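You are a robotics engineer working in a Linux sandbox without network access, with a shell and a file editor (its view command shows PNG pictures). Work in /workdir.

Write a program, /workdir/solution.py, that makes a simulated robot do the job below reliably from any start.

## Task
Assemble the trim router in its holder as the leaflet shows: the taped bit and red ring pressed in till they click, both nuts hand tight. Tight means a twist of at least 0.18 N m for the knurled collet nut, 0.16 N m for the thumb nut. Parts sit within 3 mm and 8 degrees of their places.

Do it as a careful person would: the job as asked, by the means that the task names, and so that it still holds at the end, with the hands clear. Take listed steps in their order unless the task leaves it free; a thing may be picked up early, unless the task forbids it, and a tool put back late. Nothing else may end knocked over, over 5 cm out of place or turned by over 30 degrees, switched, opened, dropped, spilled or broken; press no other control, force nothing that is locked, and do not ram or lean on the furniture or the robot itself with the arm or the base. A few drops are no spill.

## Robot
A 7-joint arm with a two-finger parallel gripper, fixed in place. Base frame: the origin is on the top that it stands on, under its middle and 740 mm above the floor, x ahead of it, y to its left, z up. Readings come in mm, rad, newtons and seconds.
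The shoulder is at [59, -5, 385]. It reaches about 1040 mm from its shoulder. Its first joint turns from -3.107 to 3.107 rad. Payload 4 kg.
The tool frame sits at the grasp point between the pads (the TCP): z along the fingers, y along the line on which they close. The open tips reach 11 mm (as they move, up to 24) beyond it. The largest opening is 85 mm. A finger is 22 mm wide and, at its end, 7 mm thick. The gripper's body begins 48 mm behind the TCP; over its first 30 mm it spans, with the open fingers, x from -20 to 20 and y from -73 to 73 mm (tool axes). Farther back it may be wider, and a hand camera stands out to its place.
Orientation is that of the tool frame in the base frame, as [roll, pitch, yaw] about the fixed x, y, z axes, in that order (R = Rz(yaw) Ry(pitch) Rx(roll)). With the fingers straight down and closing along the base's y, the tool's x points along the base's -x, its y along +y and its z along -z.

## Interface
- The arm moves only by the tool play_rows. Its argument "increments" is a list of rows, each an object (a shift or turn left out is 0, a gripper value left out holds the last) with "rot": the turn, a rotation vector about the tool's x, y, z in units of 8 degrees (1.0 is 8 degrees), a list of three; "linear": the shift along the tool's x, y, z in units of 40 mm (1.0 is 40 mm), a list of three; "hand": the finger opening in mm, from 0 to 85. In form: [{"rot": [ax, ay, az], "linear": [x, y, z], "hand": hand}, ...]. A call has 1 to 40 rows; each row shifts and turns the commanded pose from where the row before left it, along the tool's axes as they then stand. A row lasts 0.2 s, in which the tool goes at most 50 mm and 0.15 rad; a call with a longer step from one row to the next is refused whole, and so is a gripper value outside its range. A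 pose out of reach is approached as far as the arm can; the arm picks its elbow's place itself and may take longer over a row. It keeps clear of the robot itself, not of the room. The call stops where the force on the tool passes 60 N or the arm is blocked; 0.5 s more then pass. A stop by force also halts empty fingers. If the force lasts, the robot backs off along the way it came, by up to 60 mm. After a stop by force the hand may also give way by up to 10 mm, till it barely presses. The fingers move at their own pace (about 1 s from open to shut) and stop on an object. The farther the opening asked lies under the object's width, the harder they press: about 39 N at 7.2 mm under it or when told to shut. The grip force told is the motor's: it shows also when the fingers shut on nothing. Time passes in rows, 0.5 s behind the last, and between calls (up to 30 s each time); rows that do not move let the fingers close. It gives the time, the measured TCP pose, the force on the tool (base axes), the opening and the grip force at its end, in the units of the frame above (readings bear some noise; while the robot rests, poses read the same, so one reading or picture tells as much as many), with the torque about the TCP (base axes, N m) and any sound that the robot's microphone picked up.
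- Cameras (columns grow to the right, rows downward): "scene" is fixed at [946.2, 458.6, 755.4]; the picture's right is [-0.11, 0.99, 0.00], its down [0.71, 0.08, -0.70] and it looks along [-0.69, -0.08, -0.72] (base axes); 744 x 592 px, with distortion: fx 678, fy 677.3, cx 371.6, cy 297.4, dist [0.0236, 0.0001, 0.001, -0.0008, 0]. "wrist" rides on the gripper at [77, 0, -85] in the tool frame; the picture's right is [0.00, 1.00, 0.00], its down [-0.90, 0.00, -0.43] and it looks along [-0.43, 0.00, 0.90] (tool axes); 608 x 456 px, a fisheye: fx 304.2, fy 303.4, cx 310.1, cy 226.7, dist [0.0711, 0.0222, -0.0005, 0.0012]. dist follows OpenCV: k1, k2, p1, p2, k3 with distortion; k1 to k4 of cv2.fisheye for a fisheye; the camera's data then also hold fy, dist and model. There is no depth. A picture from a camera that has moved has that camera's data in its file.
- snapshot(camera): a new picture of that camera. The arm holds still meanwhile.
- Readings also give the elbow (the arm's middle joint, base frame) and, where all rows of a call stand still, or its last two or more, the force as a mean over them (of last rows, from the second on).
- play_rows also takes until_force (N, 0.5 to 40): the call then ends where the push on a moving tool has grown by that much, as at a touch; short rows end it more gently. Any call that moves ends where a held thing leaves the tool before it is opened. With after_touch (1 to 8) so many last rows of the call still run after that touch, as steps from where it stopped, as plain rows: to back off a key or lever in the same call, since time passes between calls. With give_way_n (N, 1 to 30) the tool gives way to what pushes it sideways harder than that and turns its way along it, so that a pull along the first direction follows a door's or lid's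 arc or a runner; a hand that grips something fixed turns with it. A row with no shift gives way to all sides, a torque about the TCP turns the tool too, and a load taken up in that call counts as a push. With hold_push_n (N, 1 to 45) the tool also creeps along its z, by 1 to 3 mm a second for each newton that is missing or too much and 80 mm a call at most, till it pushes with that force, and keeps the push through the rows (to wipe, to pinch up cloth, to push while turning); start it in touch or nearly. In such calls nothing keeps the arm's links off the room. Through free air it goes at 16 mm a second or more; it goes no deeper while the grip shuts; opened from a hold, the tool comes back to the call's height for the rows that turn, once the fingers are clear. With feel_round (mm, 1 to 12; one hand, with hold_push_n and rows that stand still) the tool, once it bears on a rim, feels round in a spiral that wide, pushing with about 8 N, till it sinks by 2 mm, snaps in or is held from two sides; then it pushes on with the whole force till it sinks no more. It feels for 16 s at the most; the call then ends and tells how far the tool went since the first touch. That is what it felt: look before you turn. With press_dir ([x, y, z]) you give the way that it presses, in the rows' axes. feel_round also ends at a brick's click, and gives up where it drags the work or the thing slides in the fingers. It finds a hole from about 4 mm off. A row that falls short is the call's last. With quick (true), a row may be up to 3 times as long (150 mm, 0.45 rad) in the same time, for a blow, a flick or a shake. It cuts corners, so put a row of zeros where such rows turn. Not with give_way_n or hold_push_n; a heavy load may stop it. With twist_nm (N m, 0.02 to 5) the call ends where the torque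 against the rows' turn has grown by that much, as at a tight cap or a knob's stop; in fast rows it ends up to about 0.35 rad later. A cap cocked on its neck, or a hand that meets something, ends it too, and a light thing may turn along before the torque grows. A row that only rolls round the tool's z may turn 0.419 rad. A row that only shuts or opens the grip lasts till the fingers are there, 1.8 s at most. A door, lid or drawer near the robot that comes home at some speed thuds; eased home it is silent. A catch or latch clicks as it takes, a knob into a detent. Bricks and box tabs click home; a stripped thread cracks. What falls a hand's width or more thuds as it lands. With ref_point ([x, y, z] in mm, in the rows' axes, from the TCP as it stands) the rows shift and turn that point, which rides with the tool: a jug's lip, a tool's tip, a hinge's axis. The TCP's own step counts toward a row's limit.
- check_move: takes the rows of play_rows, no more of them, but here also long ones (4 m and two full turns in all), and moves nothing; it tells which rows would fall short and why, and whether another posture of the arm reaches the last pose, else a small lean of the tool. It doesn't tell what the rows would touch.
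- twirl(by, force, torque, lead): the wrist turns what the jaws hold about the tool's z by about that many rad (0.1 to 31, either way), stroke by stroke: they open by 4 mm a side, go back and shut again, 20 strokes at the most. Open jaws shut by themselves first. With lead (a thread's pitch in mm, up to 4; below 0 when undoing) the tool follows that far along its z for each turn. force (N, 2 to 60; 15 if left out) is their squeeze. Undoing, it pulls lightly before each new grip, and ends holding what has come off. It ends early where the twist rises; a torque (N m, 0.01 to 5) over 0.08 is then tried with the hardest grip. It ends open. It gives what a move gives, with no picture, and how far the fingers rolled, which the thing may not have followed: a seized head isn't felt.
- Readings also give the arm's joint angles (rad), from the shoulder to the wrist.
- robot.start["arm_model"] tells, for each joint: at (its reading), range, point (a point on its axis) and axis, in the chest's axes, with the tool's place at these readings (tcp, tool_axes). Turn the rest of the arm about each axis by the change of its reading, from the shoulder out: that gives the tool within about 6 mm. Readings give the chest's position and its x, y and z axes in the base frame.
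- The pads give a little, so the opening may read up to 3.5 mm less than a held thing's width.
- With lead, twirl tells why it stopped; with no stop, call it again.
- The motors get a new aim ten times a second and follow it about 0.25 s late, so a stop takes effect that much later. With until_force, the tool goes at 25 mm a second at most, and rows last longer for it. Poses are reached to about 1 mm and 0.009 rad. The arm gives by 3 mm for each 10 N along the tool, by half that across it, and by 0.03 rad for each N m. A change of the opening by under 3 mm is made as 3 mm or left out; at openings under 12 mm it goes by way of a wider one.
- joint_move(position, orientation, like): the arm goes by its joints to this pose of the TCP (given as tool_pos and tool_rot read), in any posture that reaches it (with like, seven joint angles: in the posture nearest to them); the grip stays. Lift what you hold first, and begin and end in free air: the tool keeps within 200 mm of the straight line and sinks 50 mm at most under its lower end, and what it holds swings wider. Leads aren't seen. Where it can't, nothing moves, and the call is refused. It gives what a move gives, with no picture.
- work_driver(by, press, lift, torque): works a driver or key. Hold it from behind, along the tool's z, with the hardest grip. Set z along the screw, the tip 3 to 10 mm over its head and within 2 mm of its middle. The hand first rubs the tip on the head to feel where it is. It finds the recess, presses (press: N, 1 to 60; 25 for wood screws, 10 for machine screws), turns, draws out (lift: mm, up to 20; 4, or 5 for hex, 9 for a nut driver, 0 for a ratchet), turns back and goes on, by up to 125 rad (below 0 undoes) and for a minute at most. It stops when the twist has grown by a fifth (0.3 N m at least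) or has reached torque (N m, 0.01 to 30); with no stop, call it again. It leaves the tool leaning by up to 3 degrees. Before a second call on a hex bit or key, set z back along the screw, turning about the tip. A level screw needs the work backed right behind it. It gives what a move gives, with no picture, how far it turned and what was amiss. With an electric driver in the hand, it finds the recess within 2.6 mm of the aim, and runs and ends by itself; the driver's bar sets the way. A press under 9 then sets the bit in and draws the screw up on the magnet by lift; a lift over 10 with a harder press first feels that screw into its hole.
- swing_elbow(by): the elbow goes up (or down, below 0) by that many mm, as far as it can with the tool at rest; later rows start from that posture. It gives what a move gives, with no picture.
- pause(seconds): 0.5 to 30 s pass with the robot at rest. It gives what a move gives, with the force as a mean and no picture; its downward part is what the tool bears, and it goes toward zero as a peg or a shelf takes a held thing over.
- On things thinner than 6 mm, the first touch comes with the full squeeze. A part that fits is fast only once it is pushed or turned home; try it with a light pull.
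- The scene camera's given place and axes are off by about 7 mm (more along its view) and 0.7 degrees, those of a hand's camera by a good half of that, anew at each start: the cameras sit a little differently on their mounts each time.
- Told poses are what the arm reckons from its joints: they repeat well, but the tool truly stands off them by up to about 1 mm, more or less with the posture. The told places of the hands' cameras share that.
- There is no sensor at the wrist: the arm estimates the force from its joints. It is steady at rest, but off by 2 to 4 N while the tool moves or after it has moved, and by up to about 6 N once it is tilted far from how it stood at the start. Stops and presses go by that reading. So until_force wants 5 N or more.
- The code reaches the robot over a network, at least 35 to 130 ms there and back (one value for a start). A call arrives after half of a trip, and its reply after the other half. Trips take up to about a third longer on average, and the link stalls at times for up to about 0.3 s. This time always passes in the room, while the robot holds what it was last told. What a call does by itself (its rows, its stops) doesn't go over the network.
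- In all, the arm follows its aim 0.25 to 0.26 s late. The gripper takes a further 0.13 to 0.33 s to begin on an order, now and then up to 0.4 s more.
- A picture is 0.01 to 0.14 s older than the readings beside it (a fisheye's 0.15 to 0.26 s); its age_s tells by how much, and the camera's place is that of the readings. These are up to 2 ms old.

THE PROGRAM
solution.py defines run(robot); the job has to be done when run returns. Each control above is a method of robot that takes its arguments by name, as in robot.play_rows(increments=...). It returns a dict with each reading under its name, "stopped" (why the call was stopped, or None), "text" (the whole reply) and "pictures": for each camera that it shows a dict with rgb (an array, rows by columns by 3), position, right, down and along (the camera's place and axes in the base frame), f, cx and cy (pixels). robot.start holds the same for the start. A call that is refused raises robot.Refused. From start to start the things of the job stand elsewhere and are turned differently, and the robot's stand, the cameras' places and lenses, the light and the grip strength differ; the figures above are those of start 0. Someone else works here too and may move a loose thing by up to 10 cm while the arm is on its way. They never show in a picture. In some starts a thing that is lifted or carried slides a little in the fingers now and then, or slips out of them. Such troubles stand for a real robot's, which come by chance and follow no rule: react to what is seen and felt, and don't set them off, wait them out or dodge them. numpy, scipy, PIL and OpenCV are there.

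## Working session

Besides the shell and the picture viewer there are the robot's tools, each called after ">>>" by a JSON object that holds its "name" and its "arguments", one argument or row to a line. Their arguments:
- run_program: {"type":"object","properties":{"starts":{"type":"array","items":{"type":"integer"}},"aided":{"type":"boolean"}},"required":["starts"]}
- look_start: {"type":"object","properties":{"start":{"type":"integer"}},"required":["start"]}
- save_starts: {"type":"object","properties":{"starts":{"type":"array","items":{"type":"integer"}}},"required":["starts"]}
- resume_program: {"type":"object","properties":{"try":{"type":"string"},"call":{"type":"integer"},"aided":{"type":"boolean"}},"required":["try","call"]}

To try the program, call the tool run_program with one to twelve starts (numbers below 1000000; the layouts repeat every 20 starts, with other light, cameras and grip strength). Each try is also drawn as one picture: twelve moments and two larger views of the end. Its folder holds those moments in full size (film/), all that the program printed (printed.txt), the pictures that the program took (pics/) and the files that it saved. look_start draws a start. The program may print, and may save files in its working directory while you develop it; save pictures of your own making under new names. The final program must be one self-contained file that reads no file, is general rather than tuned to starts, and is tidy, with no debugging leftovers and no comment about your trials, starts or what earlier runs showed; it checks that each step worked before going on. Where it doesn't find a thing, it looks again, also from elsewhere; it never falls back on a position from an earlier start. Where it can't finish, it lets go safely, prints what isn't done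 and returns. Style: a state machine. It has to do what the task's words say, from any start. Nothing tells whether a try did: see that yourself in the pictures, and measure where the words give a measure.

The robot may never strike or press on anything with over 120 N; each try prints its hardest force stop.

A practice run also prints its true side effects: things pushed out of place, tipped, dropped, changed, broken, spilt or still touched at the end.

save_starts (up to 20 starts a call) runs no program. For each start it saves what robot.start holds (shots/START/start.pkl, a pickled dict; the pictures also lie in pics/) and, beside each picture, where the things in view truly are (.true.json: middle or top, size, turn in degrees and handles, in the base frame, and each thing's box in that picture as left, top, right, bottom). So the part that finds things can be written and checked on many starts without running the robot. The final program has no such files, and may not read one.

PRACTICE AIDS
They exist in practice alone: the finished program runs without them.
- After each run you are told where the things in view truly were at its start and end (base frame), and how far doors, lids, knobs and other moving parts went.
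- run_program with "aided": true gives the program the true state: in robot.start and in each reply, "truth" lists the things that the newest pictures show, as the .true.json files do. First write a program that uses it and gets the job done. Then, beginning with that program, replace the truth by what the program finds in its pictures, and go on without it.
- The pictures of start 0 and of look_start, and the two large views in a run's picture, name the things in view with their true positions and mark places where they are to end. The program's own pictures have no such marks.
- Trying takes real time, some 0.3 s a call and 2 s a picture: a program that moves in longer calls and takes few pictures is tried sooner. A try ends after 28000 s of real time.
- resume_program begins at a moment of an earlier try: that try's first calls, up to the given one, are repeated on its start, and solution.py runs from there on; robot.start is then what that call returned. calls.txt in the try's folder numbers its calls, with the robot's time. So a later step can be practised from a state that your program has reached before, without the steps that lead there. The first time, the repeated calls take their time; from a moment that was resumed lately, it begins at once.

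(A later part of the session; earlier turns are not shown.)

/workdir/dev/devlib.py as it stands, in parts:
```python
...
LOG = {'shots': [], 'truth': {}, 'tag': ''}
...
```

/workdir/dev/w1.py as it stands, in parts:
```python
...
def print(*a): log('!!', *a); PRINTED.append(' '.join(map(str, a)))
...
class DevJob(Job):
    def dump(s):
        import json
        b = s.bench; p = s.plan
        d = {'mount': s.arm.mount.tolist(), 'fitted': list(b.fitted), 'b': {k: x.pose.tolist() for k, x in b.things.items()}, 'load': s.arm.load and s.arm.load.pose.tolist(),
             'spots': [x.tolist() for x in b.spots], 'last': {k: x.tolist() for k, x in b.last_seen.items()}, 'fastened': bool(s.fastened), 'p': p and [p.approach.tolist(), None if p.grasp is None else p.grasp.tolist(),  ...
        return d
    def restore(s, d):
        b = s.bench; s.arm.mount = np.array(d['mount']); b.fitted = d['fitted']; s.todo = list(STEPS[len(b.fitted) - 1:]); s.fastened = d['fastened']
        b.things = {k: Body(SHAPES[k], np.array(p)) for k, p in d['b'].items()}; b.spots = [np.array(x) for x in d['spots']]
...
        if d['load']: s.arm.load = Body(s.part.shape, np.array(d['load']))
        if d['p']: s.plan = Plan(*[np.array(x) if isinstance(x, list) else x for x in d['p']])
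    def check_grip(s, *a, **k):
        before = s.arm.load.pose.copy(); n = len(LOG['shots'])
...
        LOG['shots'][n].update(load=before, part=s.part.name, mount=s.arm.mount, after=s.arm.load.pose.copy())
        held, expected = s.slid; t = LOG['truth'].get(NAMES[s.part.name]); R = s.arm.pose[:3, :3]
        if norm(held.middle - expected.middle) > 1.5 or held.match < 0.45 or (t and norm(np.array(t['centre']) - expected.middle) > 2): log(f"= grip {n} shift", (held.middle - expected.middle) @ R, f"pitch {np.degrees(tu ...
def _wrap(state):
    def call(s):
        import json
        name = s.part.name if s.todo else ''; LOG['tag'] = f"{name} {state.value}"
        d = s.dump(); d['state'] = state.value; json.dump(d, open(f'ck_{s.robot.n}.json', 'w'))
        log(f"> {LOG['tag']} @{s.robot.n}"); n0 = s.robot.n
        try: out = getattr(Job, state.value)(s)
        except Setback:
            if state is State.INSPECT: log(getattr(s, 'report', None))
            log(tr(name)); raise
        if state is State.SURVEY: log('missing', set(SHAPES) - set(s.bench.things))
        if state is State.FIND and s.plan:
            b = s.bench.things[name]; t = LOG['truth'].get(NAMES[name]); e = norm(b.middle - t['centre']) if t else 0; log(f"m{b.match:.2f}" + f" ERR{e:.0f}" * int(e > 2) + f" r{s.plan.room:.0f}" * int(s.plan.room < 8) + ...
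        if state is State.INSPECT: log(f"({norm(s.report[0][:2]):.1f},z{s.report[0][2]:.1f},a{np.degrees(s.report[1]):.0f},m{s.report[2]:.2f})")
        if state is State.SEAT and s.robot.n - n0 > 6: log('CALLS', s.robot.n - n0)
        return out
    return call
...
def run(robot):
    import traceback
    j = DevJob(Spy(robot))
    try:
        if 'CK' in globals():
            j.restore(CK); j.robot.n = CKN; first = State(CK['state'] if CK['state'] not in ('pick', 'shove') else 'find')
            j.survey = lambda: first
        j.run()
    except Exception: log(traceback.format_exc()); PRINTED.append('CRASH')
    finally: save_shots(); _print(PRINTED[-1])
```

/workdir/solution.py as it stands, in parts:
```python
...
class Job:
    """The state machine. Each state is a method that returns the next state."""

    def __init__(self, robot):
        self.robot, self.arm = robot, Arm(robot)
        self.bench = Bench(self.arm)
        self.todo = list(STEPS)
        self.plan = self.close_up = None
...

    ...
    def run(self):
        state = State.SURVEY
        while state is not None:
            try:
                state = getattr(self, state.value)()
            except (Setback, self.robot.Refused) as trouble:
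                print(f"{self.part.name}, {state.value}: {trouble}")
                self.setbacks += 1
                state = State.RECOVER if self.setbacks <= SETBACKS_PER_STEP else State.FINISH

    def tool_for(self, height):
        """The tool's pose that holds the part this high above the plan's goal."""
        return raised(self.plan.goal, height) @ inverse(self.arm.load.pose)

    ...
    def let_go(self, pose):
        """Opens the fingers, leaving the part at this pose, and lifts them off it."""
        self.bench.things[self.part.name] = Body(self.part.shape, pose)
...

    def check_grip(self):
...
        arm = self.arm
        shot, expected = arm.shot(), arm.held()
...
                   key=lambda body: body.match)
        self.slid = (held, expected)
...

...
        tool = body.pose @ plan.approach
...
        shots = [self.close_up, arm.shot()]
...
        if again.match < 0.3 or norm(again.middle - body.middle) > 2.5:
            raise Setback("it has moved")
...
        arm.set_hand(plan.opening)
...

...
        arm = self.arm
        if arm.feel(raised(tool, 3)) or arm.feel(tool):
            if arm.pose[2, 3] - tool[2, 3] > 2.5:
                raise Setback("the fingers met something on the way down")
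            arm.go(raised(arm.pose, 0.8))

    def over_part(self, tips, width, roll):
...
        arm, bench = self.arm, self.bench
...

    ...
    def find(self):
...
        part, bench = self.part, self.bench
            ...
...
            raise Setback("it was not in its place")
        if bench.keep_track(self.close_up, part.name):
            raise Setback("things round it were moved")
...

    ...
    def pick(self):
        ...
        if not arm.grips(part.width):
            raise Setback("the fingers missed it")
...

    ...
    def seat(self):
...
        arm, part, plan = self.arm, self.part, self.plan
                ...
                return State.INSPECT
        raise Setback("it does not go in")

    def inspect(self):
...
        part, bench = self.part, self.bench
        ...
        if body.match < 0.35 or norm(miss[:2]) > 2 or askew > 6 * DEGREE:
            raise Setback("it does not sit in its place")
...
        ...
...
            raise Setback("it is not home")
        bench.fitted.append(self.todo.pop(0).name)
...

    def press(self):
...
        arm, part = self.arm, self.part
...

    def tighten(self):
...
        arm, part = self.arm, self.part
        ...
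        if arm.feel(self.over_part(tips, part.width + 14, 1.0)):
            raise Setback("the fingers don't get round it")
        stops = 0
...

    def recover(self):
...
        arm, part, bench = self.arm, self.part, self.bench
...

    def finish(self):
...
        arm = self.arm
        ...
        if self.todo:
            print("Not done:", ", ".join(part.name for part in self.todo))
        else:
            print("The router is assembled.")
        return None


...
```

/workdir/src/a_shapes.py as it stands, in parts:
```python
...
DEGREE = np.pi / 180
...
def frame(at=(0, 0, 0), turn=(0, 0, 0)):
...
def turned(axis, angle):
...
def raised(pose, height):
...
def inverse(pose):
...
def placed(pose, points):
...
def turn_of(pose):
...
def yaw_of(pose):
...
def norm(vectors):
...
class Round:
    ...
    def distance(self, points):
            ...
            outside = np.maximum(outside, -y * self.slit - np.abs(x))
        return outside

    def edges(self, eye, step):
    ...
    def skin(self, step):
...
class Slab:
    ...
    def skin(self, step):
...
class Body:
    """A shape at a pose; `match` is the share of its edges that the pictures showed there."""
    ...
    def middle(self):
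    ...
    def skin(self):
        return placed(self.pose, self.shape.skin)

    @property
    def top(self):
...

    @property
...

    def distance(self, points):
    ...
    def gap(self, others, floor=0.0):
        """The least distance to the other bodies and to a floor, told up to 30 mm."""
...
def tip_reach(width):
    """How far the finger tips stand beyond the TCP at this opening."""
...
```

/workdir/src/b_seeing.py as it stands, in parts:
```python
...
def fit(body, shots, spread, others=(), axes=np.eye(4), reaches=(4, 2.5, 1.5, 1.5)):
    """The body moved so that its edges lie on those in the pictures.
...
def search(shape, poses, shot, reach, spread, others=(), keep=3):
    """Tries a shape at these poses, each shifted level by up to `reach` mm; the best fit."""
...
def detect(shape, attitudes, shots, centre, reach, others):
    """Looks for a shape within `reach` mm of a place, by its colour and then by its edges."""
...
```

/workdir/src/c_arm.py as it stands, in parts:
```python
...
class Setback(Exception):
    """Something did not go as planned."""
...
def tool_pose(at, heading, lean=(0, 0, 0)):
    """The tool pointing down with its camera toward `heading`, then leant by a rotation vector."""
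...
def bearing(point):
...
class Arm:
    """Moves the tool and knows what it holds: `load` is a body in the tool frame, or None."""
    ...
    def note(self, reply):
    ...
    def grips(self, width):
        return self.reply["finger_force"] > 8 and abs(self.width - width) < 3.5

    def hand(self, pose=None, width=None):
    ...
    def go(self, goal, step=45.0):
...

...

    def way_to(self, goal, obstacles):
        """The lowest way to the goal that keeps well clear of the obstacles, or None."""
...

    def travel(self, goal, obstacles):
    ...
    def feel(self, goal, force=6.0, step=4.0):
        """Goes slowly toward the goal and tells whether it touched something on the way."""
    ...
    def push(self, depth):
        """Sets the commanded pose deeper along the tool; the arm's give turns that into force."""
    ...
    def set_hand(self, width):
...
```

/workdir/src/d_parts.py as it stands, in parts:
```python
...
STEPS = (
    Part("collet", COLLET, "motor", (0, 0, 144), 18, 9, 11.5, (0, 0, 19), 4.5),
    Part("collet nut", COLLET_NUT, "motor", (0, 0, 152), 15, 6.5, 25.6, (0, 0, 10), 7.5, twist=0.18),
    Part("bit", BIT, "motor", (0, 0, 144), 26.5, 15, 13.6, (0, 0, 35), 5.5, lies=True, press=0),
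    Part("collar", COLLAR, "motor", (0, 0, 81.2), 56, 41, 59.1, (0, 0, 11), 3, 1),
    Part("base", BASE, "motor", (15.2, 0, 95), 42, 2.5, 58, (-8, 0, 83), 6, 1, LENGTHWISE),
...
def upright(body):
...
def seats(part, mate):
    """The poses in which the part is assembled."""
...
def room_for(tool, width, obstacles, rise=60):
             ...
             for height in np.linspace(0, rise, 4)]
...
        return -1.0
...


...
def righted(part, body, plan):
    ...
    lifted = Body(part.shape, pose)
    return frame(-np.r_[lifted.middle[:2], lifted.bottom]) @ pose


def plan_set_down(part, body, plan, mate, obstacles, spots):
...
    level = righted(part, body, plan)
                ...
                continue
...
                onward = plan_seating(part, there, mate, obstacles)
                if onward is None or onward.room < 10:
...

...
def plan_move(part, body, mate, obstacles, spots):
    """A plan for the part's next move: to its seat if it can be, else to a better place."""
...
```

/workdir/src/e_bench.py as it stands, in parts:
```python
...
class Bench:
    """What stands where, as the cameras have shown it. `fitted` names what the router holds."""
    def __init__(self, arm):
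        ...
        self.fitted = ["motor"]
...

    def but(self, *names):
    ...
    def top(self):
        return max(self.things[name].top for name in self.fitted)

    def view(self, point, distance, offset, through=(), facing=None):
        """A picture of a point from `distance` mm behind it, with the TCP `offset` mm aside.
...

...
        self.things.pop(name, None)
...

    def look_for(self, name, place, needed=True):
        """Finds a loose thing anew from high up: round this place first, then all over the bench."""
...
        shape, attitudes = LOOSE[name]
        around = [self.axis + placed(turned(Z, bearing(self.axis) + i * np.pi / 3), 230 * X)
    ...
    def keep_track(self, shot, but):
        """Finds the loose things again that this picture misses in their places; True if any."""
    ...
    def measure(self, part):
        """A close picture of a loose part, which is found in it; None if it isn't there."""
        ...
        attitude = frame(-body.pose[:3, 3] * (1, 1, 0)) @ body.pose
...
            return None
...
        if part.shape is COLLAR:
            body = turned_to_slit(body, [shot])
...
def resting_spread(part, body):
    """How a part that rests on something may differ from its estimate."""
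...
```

```bash
cd /workdir; cat > src/f_job.py <<'P'


# ---------------------------------------------------------------- state machine

SETBACKS_PER_STEP = 10
TWIST_MARGIN = 0.16
PRESS_LIMIT = 48.0


class State(enum.Enum):
    SURVEY = "survey"
    FIND = "find"
    SHOVE = "shove"
    PICK = "pick"
    SET_DOWN = "set_down"
    CARRY = "carry"
    SEAT = "seat"
    INSPECT = "inspect"
    PRESS = "press"
    TIGHTEN = "tighten"
    RECOVER = "recover"
    FINISH = "finish"


class Job:
    """The state machine. Each state is a method that returns the next state."""

    def __init__(self, robot):
        self.robot, self.arm = robot, Arm(robot)
        self.bench = Bench(self.arm)
        self.todo = list(STEPS)
        self.plan = self.close_up = None
        self.fastened, self.setbacks, self.moves = False, 0, 0

    @property
    def part(self):
        return self.todo[0]

    @property
    def body(self):
        return self.bench.things[self.part.name]

    @property
    def mate(self):
        return self.bench.things[self.part.mate]

    def run(self):
        state = State.SURVEY
        while state is not None:
            try:
                state = getattr(self, state.value)()
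            except (Setback, self.robot.Refused) as trouble:
                print(f"{self.part.name}, {state.value}: {trouble}")
                self.setbacks += 1
                state = State.RECOVER if self.setbacks <= SETBACKS_PER_STEP else State.FINISH

    def tool_for(self, height):
        """The tool's pose that holds the part this high above the plan's goal."""
        return raised(self.plan.goal, height) @ inverse(self.arm.load.pose)

    def height(self):
        return self.arm.held().middle[2] - placed(self.plan.goal, self.part.shape.middle)[2]

    def let_go(self, pose):
        """Opens the fingers, leaving the part at this pose, and lifts them off it."""
        self.bench.things[self.part.name] = Body(self.part.shape, pose)
        self.arm.load = None
        self.arm.set_hand(self.plan.opening)
        self.arm.rise(max(self.body.top, self.bench.top * self.plan.final) + 15)

    def check_grip(self):
        """Looks at the part in the fingers and takes note if it has slid."""
        arm = self.arm
        shot, expected = arm.shot(), arm.held()
        held = max((fit(Body(expected.shape, raised(expected.pose, -drop)), [shot],
                        (0.5, 0.3, 1.5, 0, 0.05, 0), axes=arm.pose) for drop in (0, 2.5, 5, 8)),
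                   key=lambda body: body.match)
        self.slid = (held, expected)
        swing = norm(turn_of(inverse(expected.pose) @ held.pose))
        if held.match < 0.4 or swing > 6 * DEGREE:
            raise Setback("it has shifted in the fingers")
        if abs(drop := expected.middle[2] - held.middle[2]) > 1.5:
            arm.load.pose = inverse(arm.pose) @ raised(expected.pose, -drop)

    def hover(self):
        """Brings the hand over the part and looks once more; the tool pose to go down to."""
        arm, plan, body = self.arm, self.plan, self.body
        others, spread = self.bench.but(self.part.name), resting_spread(self.part, body)
        tool = body.pose @ plan.approach
        above = raised(tool, body.top + 22 - arm.hand(tool, plan.opening).bottom)
        if arm.hand(above, 85).gap(others) < 5:
            arm.set_hand(max(plan.opening, 30))
        arm.travel(above, self.bench.but())
        shots = [self.close_up, arm.shot()]
        again = fit(body, shots[1:], spread, others)
        if again.match < 0.3 or norm(again.middle - body.middle) > 2.5:
            raise Setback("it has moved")
        body.pose = fit(body, shots, spread, others).pose
        arm.set_hand(plan.opening)
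        arm.go(raised(body.pose @ plan.approach, above[2, 3] - tool[2, 3] - 17))
        return body.pose @ plan.approach

    def reach_down(self, tool):
        arm = self.arm
        if arm.feel(raised(tool, 3)) or arm.feel(tool):
            if arm.pose[2, 3] - tool[2, 3] > 2.5:
                raise Setback("the fingers met something on the way down")
            arm.go(raised(arm.pose, 0.8))

    def over_part(self, tips, width, roll):
        """Brings the tool over the part on the router; the pose with its tips at this height."""
        arm, bench = self.arm, self.bench
        at = np.r_[self.body.middle[:2], tips + tip_reach(width)]
        tool = tool_pose(at, bearing(at) + roll)
        arm.travel(raised(tool, max(bench.top, self.body.top) + 22 - tips), bench.but())
        arm.set_hand(width)
        arm.go(raised(tool, self.body.top + 4 - tips))
        return tool

    # The states

    def survey(self):
        self.arm.set_hand(85)
        self.bench.survey()
        return State.FIND

    def find(self):
        """Measures where the part is and plans its next move."""
        part, bench = self.part, self.bench
        if part.name not in bench.things:
            bench.look_for(part.name, bench.last_seen[part.name])
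        self.close_up = bench.measure(part)
        if self.close_up is None:
            bench.lose(part.name, self.body.middle)
            raise Setback("it was not in its place")
        if bench.keep_track(self.close_up, part.name):
            raise Setback("things round it were moved")
        self.moves += 1
        if self.moves > 2 * SETBACKS_PER_STEP:
            return State.FINISH
        obstacles = bench.but(part.name, *["rest"] * bool(self.body.bottom > 10))
        self.plan = plan_move(part, self.body, self.mate, obstacles, bench.spots)
        return State.SHOVE if self.plan.grasp is None else State.PICK

    def shove(self):
        arm, tool = self.arm, self.hover()
        self.reach_down(tool)
        start = arm.pose
        arm.feel(frame((self.plan.goal - self.body.pose)[:3, 3] * (1, 1, 0)) @ start, force=9)
        shift = (arm.pose - start)[:3, 3] * (1, 1, 0)
        back = frame(-4 * shift / max(norm(shift), 1))
        arm.go(back @ arm.pose)
        self.let_go(back @ frame(shift) @ self.body.pose)
        return State.FIND

    def pick(self):
        arm, part, tool = self.arm, self.part, self.hover()
        self.reach_down(tool)
        arm.set_hand(part.width - 9)
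        if not arm.grips(part.width):
            raise Setback("the fingers missed it")
        local = inverse(arm.pose) @ tool @ inverse(self.plan.grasp)
        local[1, 3] -= placed(local, part.pinch)[1]
        arm.load = Body(part.shape, local)
        self.bench.lose(part.name, self.body.middle)
        arm.go(raised(arm.pose, 35), 20)
        self.check_grip()
        return State.CARRY if self.plan.final else State.SET_DOWN

    def set_down(self):
        arm = self.arm
        arm.travel(self.tool_for(25), self.bench.but())
        arm.go(self.tool_for(14))
        arm.feel(self.tool_for(-4), step=2)
        self.let_go(self.plan.goal)
        return State.FIND

    def carry(self):
        arm, bench = self.arm, self.bench
        arm.travel(self.tool_for(bench.top + 22 - self.plan.goal[2, 3]), bench.but())
        self.check_grip()
        arm.go(self.tool_for(self.part.entry + 8))
        self.check_grip()
        return State.SEAT

    def seat(self):
        """Lowers the part into its mate, feeling round in a spiral if it stands on the rim."""
        arm, part, plan = self.arm, self.part, self.plan
        goal, pivot = plan.goal, frame(self.bench.axis)
        for i in range(16):
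            aside = 0.6 * np.sqrt(i) * np.array([np.cos(2.4 * i), np.sin(2.4 * i), 0])
            swing = bool(part.sides) * (0, 1.5, -1.5)[i % 3] * DEGREE
            plan.goal = frame(aside) @ pivot @ turned(Z, swing) @ inverse(pivot) @ goal
            arm.go(self.tool_for(max(self.height(), part.entry - 3) + 3 if i else part.entry + 4))
            arm.feel(self.tool_for(part.inside - 4.5), step=2)
            if self.height() < part.inside:
                self.fastened = False
                self.let_go(goal)
                return State.INSPECT
        raise Setback("it does not go in")

    def inspect(self):
        """Measures how the part sits on the router and decides what it still needs."""
        part, bench = self.part, self.bench
        things, router = bench.things, [*bench.fitted, part.name]
        point = bench.axis + Z * max(bench.top, self.body.top)
        shots = [bench.view(point, 40, 35, router, yaw_of(things["motor"].pose) - np.pi / 2),
                 bench.view(point, 50, -50, router)]
        for name in dict.fromkeys([part.mate, *(step.mate for step in self.todo[1:2])]):
            if name != part.name:
                things[name] = fit(things[name], shots, (1, 1, 0, 0, 0, 0.03), bench.but(name))
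        seat = min(seats(part, self.mate),
                   key=lambda pose: norm(turn_of(inverse(pose) @ self.body.pose)))
        spread = (1, 1, 2, 0.03, 0.03, 0.03 * bool(part.sides))
        body = things[part.name] = max(
            (fit(Body(part.shape, raised(seat, height)), shots, spread, bench.but(part.name))
             for height in np.arange(0, part.entry + 3, 2.5)), key=lambda body: body.match)
        miss = body.middle - placed(seat, part.shape.middle)
        askew = norm(turn_of(inverse(seat) @ body.pose))
        self.report = (miss, askew, body.match)
        if body.match < 0.35 or norm(miss[:2]) > 2 or askew > 6 * DEGREE:
            raise Setback("it does not sit in its place")
        if not self.fastened and part.press is not None and miss[2] < min(part.inside, part.entry - 2):
            return State.PRESS
        if not self.fastened and part.twist and miss[2] < part.inside:
            return State.TIGHTEN
        if abs(miss[2]) > 2:
            raise Setback("it is not home")
        bench.fitted.append(self.todo.pop(0).name)
        self.setbacks = self.moves = 0
        return State.FIND if self.todo else State.FINISH

    def press(self):
        """Presses the part with the finger tips till it clicks."""
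        arm, part = self.arm, self.part
        tool = self.over_part(self.body.top, part.press, 0)
        clicks = arm.clicks
        arm.feel(raised(tool, -part.inside - 4), step=2)
        touch = arm.aim
        for _ in range(20):
            if arm.clicks > clicks or arm.force[2] > PRESS_LIMIT:
                break
            arm.push(2.2)
        self.fastened = arm.clicks > clicks or arm.force[2] > PRESS_LIMIT
        arm.go(raised(touch, 5), 8)
        arm.rise(max(self.bench.top, self.body.top) + 15)
        return State.INSPECT

    def tighten(self):
        """Turns the nut till it has withstood the twist twice running."""
        arm, part = self.arm, self.part
        tips = placed(self.body.pose, part.pinch)[2] - part.bite + 1
        if arm.feel(self.over_part(tips, part.width + 14, 1.0)):
            raise Setback("the fingers don't get round it")
        stops = 0
        for _ in range(9):
            stopped = arm.note(self.robot.twirl(by=12, force=15, torque=part.twist + TWIST_MARGIN,
                                                lead=1.0))
            stops = stops + 1 if "torque" in (stopped or "") else 0
            if stops == 2:
                self.fastened = True
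                break
        arm.rise(max(self.bench.top, self.body.top) + 15)
        return State.INSPECT

    def recover(self):
        """After a setback: gets the hand free, with what it still holds bound for the table."""
        arm, part, bench = self.arm, self.part, self.bench
        if not bench.spots:
            return State.SURVEY
        at_router = norm((arm.pose[:3, 3] - bench.axis)[:2]) < 60
        if arm.load and arm.grips(part.width):
            arm.rise(bench.top + 15 if at_router else 25)
            held = arm.held()
            self.plan = replace(self.plan, grasp=inverse(arm.load.pose))
            self.plan = plan_set_down(part, held, self.plan, None, bench.but(), bench.spots)
            return State.SET_DOWN
        lost, arm.load = arm.load and arm.held(), None
        if arm.reply["finger_force"] > 3 or arm.width < part.width:
            arm.set_hand(self.plan.opening if self.plan else arm.width)
        arm.rise(bench.top + 15 if at_router else arm.hand().bottom + 40)
        if lost and self.plan.final and norm((lost.pose - self.plan.goal)[:2, 3]) < 5:
            bench.things[part.name], self.fastened = Body(part.shape, self.plan.goal), False
            return State.INSPECT
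        if lost:
            bench.lose(part.name, lost.middle)
        return State.FIND

    def finish(self):
        """Puts down what the hand may still hold, lifts it clear and tells how far the job got."""
        arm = self.arm
        with contextlib.suppress(Setback, self.robot.Refused):
            if arm.load and arm.grips(self.part.width):
                arm.feel(raised(arm.pose, -arm.held().bottom - 3))
                arm.set_hand(arm.width + 12)
            arm.load = None
            arm.rise(arm.hand().bottom + 50)
        if self.todo:
            print("Not done:", ", ".join(part.name for part in self.todo))
        else:
            print("The router is assembled.")
        return None


def run(robot):
    Job(robot).run()
P
python - <<'P'
def sub(f,a,b):
    s=open(f).read(); assert s.count(a)==1,(f,a,s.count(a)); open(f,'w').write(s.replace(a,b))
sub('src/a_shapes.py','''        return placed(self.pose, self.shape.skin)
''','''        return placed(self.pose, self.shape.skin)

    @property
    def top(self):
        return self.skin[:, 2].max()

    @property
    def bottom(self):
        return self.skin[:, 2].min()
''')
sub('src/c_arm.py','''    def back_off(self, pose):
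        self.go(raised(pose, 5), 8)

''','')
sub('src/c_arm.py','''    def way_to(self''','''    def rise(self, level):
        """Goes straight up till the hand and its load are above this level."""
        bottom = (self.held() if self.load else self.hand()).bottom
        if bottom < level:
            self.go(raised(self.aim, level - bottom), 30)

    def way_to(self''')
f='src/d_parts.py'
sub(f,"if hands[0].skin[:, 2].min() < 0.3:","if hands[0].bottom < 0.3:")
sub(f,"lifted.skin[:, 2].min()","lifted.bottom")
sub(f,'''    """The plan completed by a spot on the table from which the part can be seated, or None."""''','''    """The plan completed by a spot from which the part can be seated in the mate, or None."""''')
sub(f,"            if upright(there) or part.lies:\n                onward","            if mate and (upright(there) or part.lies):\n                onward")
f='src/e_bench.py'
sub(f,"        self.spots = []\n","        self.spots, self.last_seen = [], {}\n")
sub(f,"max(self.things[name].skin[:, 2].max() for name in self.fitted)","max(self.things[name].top for name in self.fitted)")
sub(f,'''    def look_for(self, name, place, needed=True):
        """Finds a loose thing anew from high up: round this place first, then all over the bench."""
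        self.things.pop(name, None)
''','''    def lose(self, name, place):
        self.things.pop(name, None)
        self.last_seen[name] = place

    def look_for(self, name, place, needed=True):
        """Finds a loose thing anew from high up: round this place first, then all over the bench."""
        self.lose(name, place)
''')
sub(f,'''        body = detect(part.shape, [attitude], [shot], body.middle, part.shape.radius + 45, others)
        if body is None:
            return None
''','''        there = search(part.shape, [body.pose], shot, 6, resting_spread(part, body), others)
        near = detect(part.shape, [attitude], [shot], body.middle, part.shape.radius + 45, others)
        if near is None and there.match < 0.55:
            return None
        body = near if near and near.match > there.match else there
''')
f='dev/w1.py'
sub(f,"'spots': [x.tolist() for x in b.spots],","'spots': [x.tolist() for x in b.spots], 'last': {k: x.tolist() for k, x in b.last_seen.items()},")
sub(f,"p.grasp.tolist(),","None if p.grasp is None else p.grasp.tolist(),")
sub(f,"        if d['load']: s.arm","        b.last_seen = {k: np.array(x) for k, x in d.get('last', {}).items()}\n        if d['load']: s.arm")
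sub(f,'''        out = super().check_grip(*a, **k)
        LOG''','''        try: return super().check_grip(*a, **k)
        finally: s.log_grip(before, n)
    def log_grip(s, before, n):
        LOG''')
sub(f,"        return out\ndef _wrap","def _wrap")
sub(f,"norm(held.middle - expected.middle) > 1.2 or held.match < 0.5 or","norm(held.middle - expected.middle) > 1.5 or held.match < 0.45 or")
sub(f,"first = State(CK['state'] if CK['state'] != 'pick' else 'find')","first = State(CK['state'] if CK['state'] not in ('pick', 'shove') else 'find')")
sub('dev/sm.sh',"'nudge'","'shove'")
P
cd dev; ./mk.sh w1.py; echo ok
```

```text
ok
```

>>> {"name": "run_program", "arguments": {
  "starts": [0,1,2,3,6,9,12,14],
  "aided": true
}}

```text
start 0: the program ran to its end; ended at 968 s after 376 calls; force stops 0; side effects: none; picture: runs/020_start0/film.png
truly, at the start (base frame, mm): brass collet middle [145.0, 387.0, 12.0], turned -104.0 degrees; depth collar middle [185.0, 333.0, 7.0], turned -114.0 degrees; trimmer base middle [412.0, 620.0, 59.0], turned 113.0 degrees; sole plate middle [519.0, 473.0, 19.0], turned 70.0 degrees; edge fence middle [196.0, 574.0, 7.0], turned 88.0 degrees; knurled collet nut middle [287.0, 345.0, 9.0], turned 101.0 degrees; taped groove bit middle [348.0, 398.0, 6.0], turned 99.0 degrees; insert ring middle [550.0, 557.0, 19.0], turned 70.0 degrees; thumb nut middle [389.0, 501.0, 8.0], turned -175.0 degrees; shank block middle [216.0, 251.0, 9.0], turned 45.0 degrees; trimmer motor middle [272.0, 463.0, 84.0], turned 45.0 degrees
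truly, at the end (base frame, mm): depth collar middle [272.0, 463.0, 88.0], turned 41.0 degrees; trimmer base middle [284.0, 474.0, 154.0], turned 42.0 degrees; sole plate middle [284.0, 474.0, 184.0], turned 42.0 degrees; edge fence middle [313.0, 499.0, 194.0], turned 41.0 degrees; knurled collet nut middle [272.0, 463.0, 161.0], turned 5.0 degrees; taped groove bit middle [272.0, 463.0, 167.0], turned 164.0 degrees; insert ring middle [273.0, 464.0, 184.0], turned 142.0 degrees; thumb nut middle [313.0, 499.0, 209.0], turned -104.0 degrees; trimmer motor middle [272.0, 463.0, 84.0], turned 43.0 degrees; shank block middle [216.0, 251.0, 9.0], turned 45.0 degrees; leaflet middle [-74.0, 393.0, 133.0], turned 56.0 degrees; ribbed rest middle [530.0, 501.0, 8.0], turned 70.0 degrees
The router is assembled.

start 1: the program ran to its end; ended at 690 s after 392 calls; force stops 0; side effects: none; picture: runs/020_start1/film.png
truly, at the start (base frame, mm): brass collet middle [493.0, -128.0, 12.0], turned 54.0 degrees; depth collar middle [274.0, -41.0, 7.0], turned 35.0 degrees; trimmer base middle [506.0, -569.0, 59.0], turned 142.0 degrees; sole plate middle [359.0, -399.0, 19.0], turned -28.0 degrees; edge fence middle [580.0, -229.0, 7.0], turned -94.0 degrees; knurled collet nut middle [284.0, -164.0, 9.0], turned 92.0 degrees; taped groove bit middle [361.0, -270.0, 6.0], turned 179.0 degrees; insert ring middle [439.0, -440.0, 19.0], turned -28.0 degrees; thumb nut middle [602.0, -479.0, 8.0], turned 84.0 degrees; ribbed rest middle [385.0, -413.0, 8.0], turned -28.0 degrees
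truly, at the end (base frame, mm): depth collar middle [428.0, -237.0, 88.0], turned -44.0 degrees; trimmer base middle [554.0, -337.0, 59.0], turned 172.0 degrees; sole plate middle [359.0, -399.0, 19.0], turned -28.0 degrees; edge fence middle [580.0, -229.0, 7.0], turned -94.0 degrees; knurled collet nut middle [428.0, -237.0, 161.0], turned 27.0 degrees; taped groove bit middle [428.0, -237.0, 167.0], turned -117.0 degrees; insert ring middle [439.0, -440.0, 19.0], turned -28.0 degrees; thumb nut middle [602.0, -479.0, 8.0], turned 84.0 degrees; trimmer motor middle [428.0, -237.0, 84.0], turned -43.0 degrees; ribbed rest middle [385.0, -413.0, 8.0], turned -28.0 degrees
Not done: base, sole plate, ring, fence, thumb nut

start 2: the program ran to its end; ended at 1174 s after 490 calls; force stops 0; side effects: none; picture: runs/020_start2/film.png
truly, at the start (base frame, mm): brass collet middle [484.0, -267.0, 12.0], turned -44.0 degrees; depth collar middle [376.0, -191.0, 7.0], turned 35.0 degrees; trimmer base middle [589.0, -494.0, 59.0], turned 161.0 degrees; sole plate middle [402.0, -458.0, 19.0], turned -42.0 degrees; edge fence middle [562.0, -229.0, 7.0], turned 59.0 degrees; knurled collet nut middle [253.0, -386.0, 9.0], turned 97.0 degrees; taped groove bit middle [324.0, -263.0, 6.0], turned -58.0 degrees; insert ring middle [469.0, -518.0, 19.0], turned -42.0 degrees; thumb nut middle [335.0, -370.0, 8.0], turned -164.0 degrees; trimmer motor middle [428.0, -308.0, 84.0], turned -45.0 degrees; shank block middle [216.0, -251.0, 9.0], turned -45.0 degrees; leaflet middle [385.0, 70.0, 133.0], turned -45.0 degrees
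truly, at the end (base frame, mm): depth collar middle [428.0, -308.0, 88.0], turned -46.0 degrees; trimmer base middle [438.0, -319.0, 154.0], turned -48.0 degrees; sole plate middle [439.0, -319.0, 184.0], turned -48.0 degrees; edge fence middle [464.0, -348.0, 194.0], turned 132.0 degrees; knurled collet nut middle [428.0, -308.0, 161.0], turned 90.0 degrees; taped groove bit middle [428.0, -308.0, 167.0], turned 78.0 degrees; insert ring middle [428.0, -308.0, 184.0], turned -27.0 degrees; thumb nut middle [464.0, -347.0, 209.0], turned 161.0 degrees; trimmer motor middle [428.0, -308.0, 84.0], turned -47.0 degrees; shank block middle [215.0, -251.0, 9.0], turned -45.0 degrees; ribbed rest middle [424.0, -478.0, 8.0], turned -42.0 degrees; leaflet middle [385.0, 70.0, 133.0], turned -45.0 degrees
The router is assembled.

start 3: the program ran to its end; ended at 1278 s after 523 calls; force stops 0; side effects: none; picture: runs/020_start3/film.png
truly, at the start (base frame, mm): brass collet middle [315.0, 200.0, 12.0], turned 0.0 degrees; depth collar middle [257.0, 350.0, 7.0], turned 98.0 degrees; trimmer base middle [432.0, 359.0, 59.0], turned -62.0 degrees; sole plate middle [574.0, 520.0, 19.0], turned 20.0 degrees; edge fence middle [430.0, 710.0, 7.0], turned -59.0 degrees; knurled collet nut middle [241.0, 512.0, 9.0], turned -42.0 degrees; taped groove bit middle [453.0, 454.0, 6.0], turned -163.0 degrees; insert ring middle [658.0, 551.0, 19.0], turned 20.0 degrees; thumb nut middle [476.0, 561.0, 8.0], turned -42.0 degrees; shank block middle [286.0, 251.0, 9.0], turned 45.0 degrees; trimmer motor middle [343.0, 463.0, 84.0], turned 45.0 degrees
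truly, at the end (base frame, mm): depth collar middle [343.0, 463.0, 88.0], turned 42.0 degrees; trimmer base middle [355.0, 474.0, 154.0], turned 43.0 degrees; sole plate middle [355.0, 474.0, 184.0], turned 43.0 degrees; edge fence middle [383.0, 500.0, 194.0], turned 43.0 degrees; knurled collet nut middle [343.0, 463.0, 161.0], turned -124.0 degrees; taped groove bit middle [343.0, 463.0, 167.0], turned -19.0 degrees; insert ring middle [344.0, 464.0, 184.0], turned 26.0 degrees; thumb nut middle [383.0, 500.0, 208.0], turned -85.0 degrees; trimmer motor middle [343.0, 463.0, 84.0], turned 43.0 degrees; shank block middle [286.0, 251.0, 9.0], turned 45.0 degrees; leaflet middle [-61.0, 401.0, 133.0], turned 45.0 degrees; ribbed rest middle [602.0, 530.0, 8.0], turned 20.0 degrees
The router is assembled.

start 6: the program ran to its end; ended at 629 s after 317 calls; force stops 0; side effects: none; picture: runs/020_start6/film.png
truly, at the start (base frame, mm): brass collet middle [640.0, 49.0, 12.0], turned -33.0 degrees; depth collar middle [528.0, -59.0, 7.0], turned -164.0 degrees; trimmer base middle [638.0, 225.0, 59.0], turned 104.0 degrees; sole plate middle [749.0, -88.0, 19.0], turned -5.0 degrees; edge fence middle [892.0, 33.0, 7.0], turned 141.0 degrees; knurled collet nut middle [418.0, 110.0, 9.0], turned 95.0 degrees; taped groove bit middle [378.0, 55.0, 6.0], turned -113.0 degrees; insert ring middle [839.0, -96.0, 19.0], turned -5.0 degrees; thumb nut middle [693.0, -16.0, 8.0], turned -163.0 degrees; leaflet middle [281.0, 318.0, 133.0], turned -4.0 degrees
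truly, at the end (base frame, mm): brass collet middle [570.0, 85.0, 156.0], turned -150.0 degrees; depth collar middle [528.0, -59.0, 7.0], turned -164.0 degrees; trimmer base middle [638.0, 225.0, 59.0], turned 104.0 degrees; sole plate middle [749.0, -88.0, 19.0], turned -5.0 degrees; edge fence middle [892.0, 33.0, 7.0], turned 141.0 degrees; knurled collet nut middle [434.0, 145.0, 9.0], turned -11.0 degrees; taped groove bit middle [378.0, 55.0, 6.0], turned -113.0 degrees; insert ring middle [839.0, -96.0, 19.0], turned -5.0 degrees; thumb nut middle [693.0, -16.0, 8.0], turned -163.0 degrees; leaflet middle [281.0, 318.0, 133.0], turned -4.0 degrees; trimmer motor middle [570.0, 85.0, 84.0], turned 0.0 degrees; shank block middle [380.0, -25.0, 9.0], turned 0.0 degrees
Not done: collet nut, bit, collar, base, sole plate, ring, fence, thumb nut

start 9: the program ran to its end; ended at 1069 s after 433 calls; force stops 0; side effects: none; picture: runs/020_start9/film.png
truly, at the start (base frame, mm): brass collet middle [199.0, 189.0, 12.0], turned 113.0 degrees; depth collar middle [448.0, 331.0, 7.0], turned -40.0 degrees; trimmer base middle [238.0, 546.0, 59.0], turned -11.0 degrees; sole plate middle [428.0, 430.0, 19.0], turned 48.0 degrees; edge fence middle [424.0, 703.0, 7.0], turned -93.0 degrees; knurled collet nut middle [113.0, 346.0, 9.0], turned -133.0 degrees; taped groove bit middle [192.0, 337.0, 6.0], turned -72.0 degrees; insert ring middle [488.0, 497.0, 19.0], turned 48.0 degrees; thumb nut middle [526.0, 374.0, 8.0], turned -1.0 degrees; trimmer motor middle [272.0, 392.0, 84.0], turned 45.0 degrees; shank block middle [172.0, 199.0, 9.0], turned 61.0 degrees; ribbed rest middle [448.0, 453.0, 8.0], turned 48.0 degrees; leaflet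 middle [-98.0, 367.0, 133.0], turned 45.0 degrees
truly, at the end (base frame, mm): depth collar middle [272.0, 392.0, 88.0], turned 41.0 degrees; trimmer base middle [284.0, 403.0, 154.0], turned 41.0 degrees; sole plate middle [285.0, 403.0, 184.0], turned 41.0 degrees; edge fence middle [313.0, 428.0, 194.0], turned 40.0 degrees; knurled collet nut middle [272.0, 392.0, 161.0], turned 174.0 degrees; taped groove bit middle [272.0, 392.0, 167.0], turned -55.0 degrees; insert ring middle [273.0, 393.0, 184.0], turned 57.0 degrees; thumb nut middle [313.0, 428.0, 209.0], turned -15.0 degrees; trimmer motor middle [272.0, 392.0, 84.0], turned 43.0 degrees; shank block middle [172.0, 199.0, 9.0], turned 61.0 degrees; ribbed rest middle [448.0, 453.0, 8.0], turned 48.0 degrees; leaflet middle [-98.0, 367.0, 133.0], turned 45.0 degrees
The router is assembled.

start 12: the program ran to its end; ended at 606 s after 258 calls; force stops 0; side effects: none; picture: runs/020_start12/film.png
truly, at the start (base frame, mm): brass collet middle [634.0, 203.0, 12.0], turned -135.0 degrees; depth collar middle [500.0, 157.0, 7.0], turned 35.0 degrees; trimmer base middle [708.0, 169.0, 59.0], turned -108.0 degrees; sole plate middle [733.0, -20.0, 19.0], turned 19.0 degrees; edge fence middle [711.0, 266.0, 7.0], turned 95.0 degrees; knurled collet nut middle [785.0, 120.0, 9.0], turned -170.0 degrees; taped groove bit middle [370.0, 188.0, 6.0], turned -120.0 degrees; insert ring middle [819.0, 8.0, 19.0], turned 19.0 degrees; thumb nut middle [578.0, 264.0, 8.0], turned -106.0 degrees; leaflet middle [288.0, 363.0, 133.0], turned -2.0 degrees
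truly, at the end (base frame, mm): brass collet middle [620.0, 135.0, 156.0], turned -96.0 degrees; depth collar middle [500.0, 157.0, 7.0], turned 35.0 degrees; trimmer base middle [708.0, 169.0, 59.0], turned -108.0 degrees; sole plate middle [733.0, -20.0, 19.0], turned 19.0 degrees; edge fence middle [711.0, 266.0, 7.0], turned 95.0 degrees; knurled collet nut middle [574.0, 119.0, 45.0], turned 14.0 degrees; insert ring middle [819.0, 8.0, 19.0], turned 19.0 degrees; leaflet middle [1250.0, 374.0, 133.0], turned 0.0 degrees; ribbed rest middle [762.0, -11.0, 8.0], turned 19.0 degrees; trimmer motor middle [620.0, 135.0, 84.0], turned 0.0 degrees; repair wax box middle [1280.0, 105.0, 9.0], turned 97.0 degrees
Not done: collet nut, bit, collar, base, sole plate, ring, fence, thumb nut

start 14: the program ran to its end; ended at 981 s after 400 calls; force stops 0; side effects: none; picture: runs/020_start14/film.png
truly, at the start (base frame, mm): brass collet middle [568.0, 425.0, 12.0], turned -81.0 degrees; depth collar middle [196.0, 299.0, 7.0], turned 58.0 degrees; trimmer base middle [195.0, 643.0, 59.0], turned 17.0 degrees; sole plate middle [499.0, 502.0, 19.0], turned 23.0 degrees; edge fence middle [534.0, 718.0, 7.0], turned 135.0 degrees; knurled collet nut middle [436.0, 276.0, 9.0], turned -119.0 degrees; taped groove bit middle [413.0, 352.0, 6.0], turned -41.0 degrees; insert ring middle [581.0, 538.0, 19.0], turned 23.0 degrees; thumb nut middle [333.0, 580.0, 8.0], turned -169.0 degrees; trimmer motor middle [343.0, 463.0, 84.0], turned 45.0 degrees; leaflet middle [-29.0, 350.0, 133.0], turned 31.0 degrees; shank block middle [286.0, 251.0, 9.0], turned 45.0 degrees
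truly, at the end (base frame, mm): trimmer base middle [355.0, 473.0, 154.0], turned 41.0 degrees; sole plate middle [355.0, 474.0, 184.0], turned 41.0 degrees; edge fence middle [383.0, 499.0, 194.0], turned -139.0 degrees; knurled collet nut middle [343.0, 463.0, 161.0], turned -111.0 degrees; taped groove bit middle [343.0, 463.0, 167.0], turned -47.0 degrees; insert ring middle [344.0, 464.0, 184.0], turned 98.0 degrees; thumb nut middle [383.0, 499.0, 209.0], turned 133.0 degrees; trimmer motor middle [343.0, 463.0, 84.0], turned 43.0 degrees; ribbed rest middle [526.0, 514.0, 8.0], turned 23.0 degrees; shank block middle [286.0, 251.0, 9.0], turned 45.0 degrees; leaflet middle [-29.0, 350.0, 133.0], turned 31.0 degrees
The router is assembled.
```

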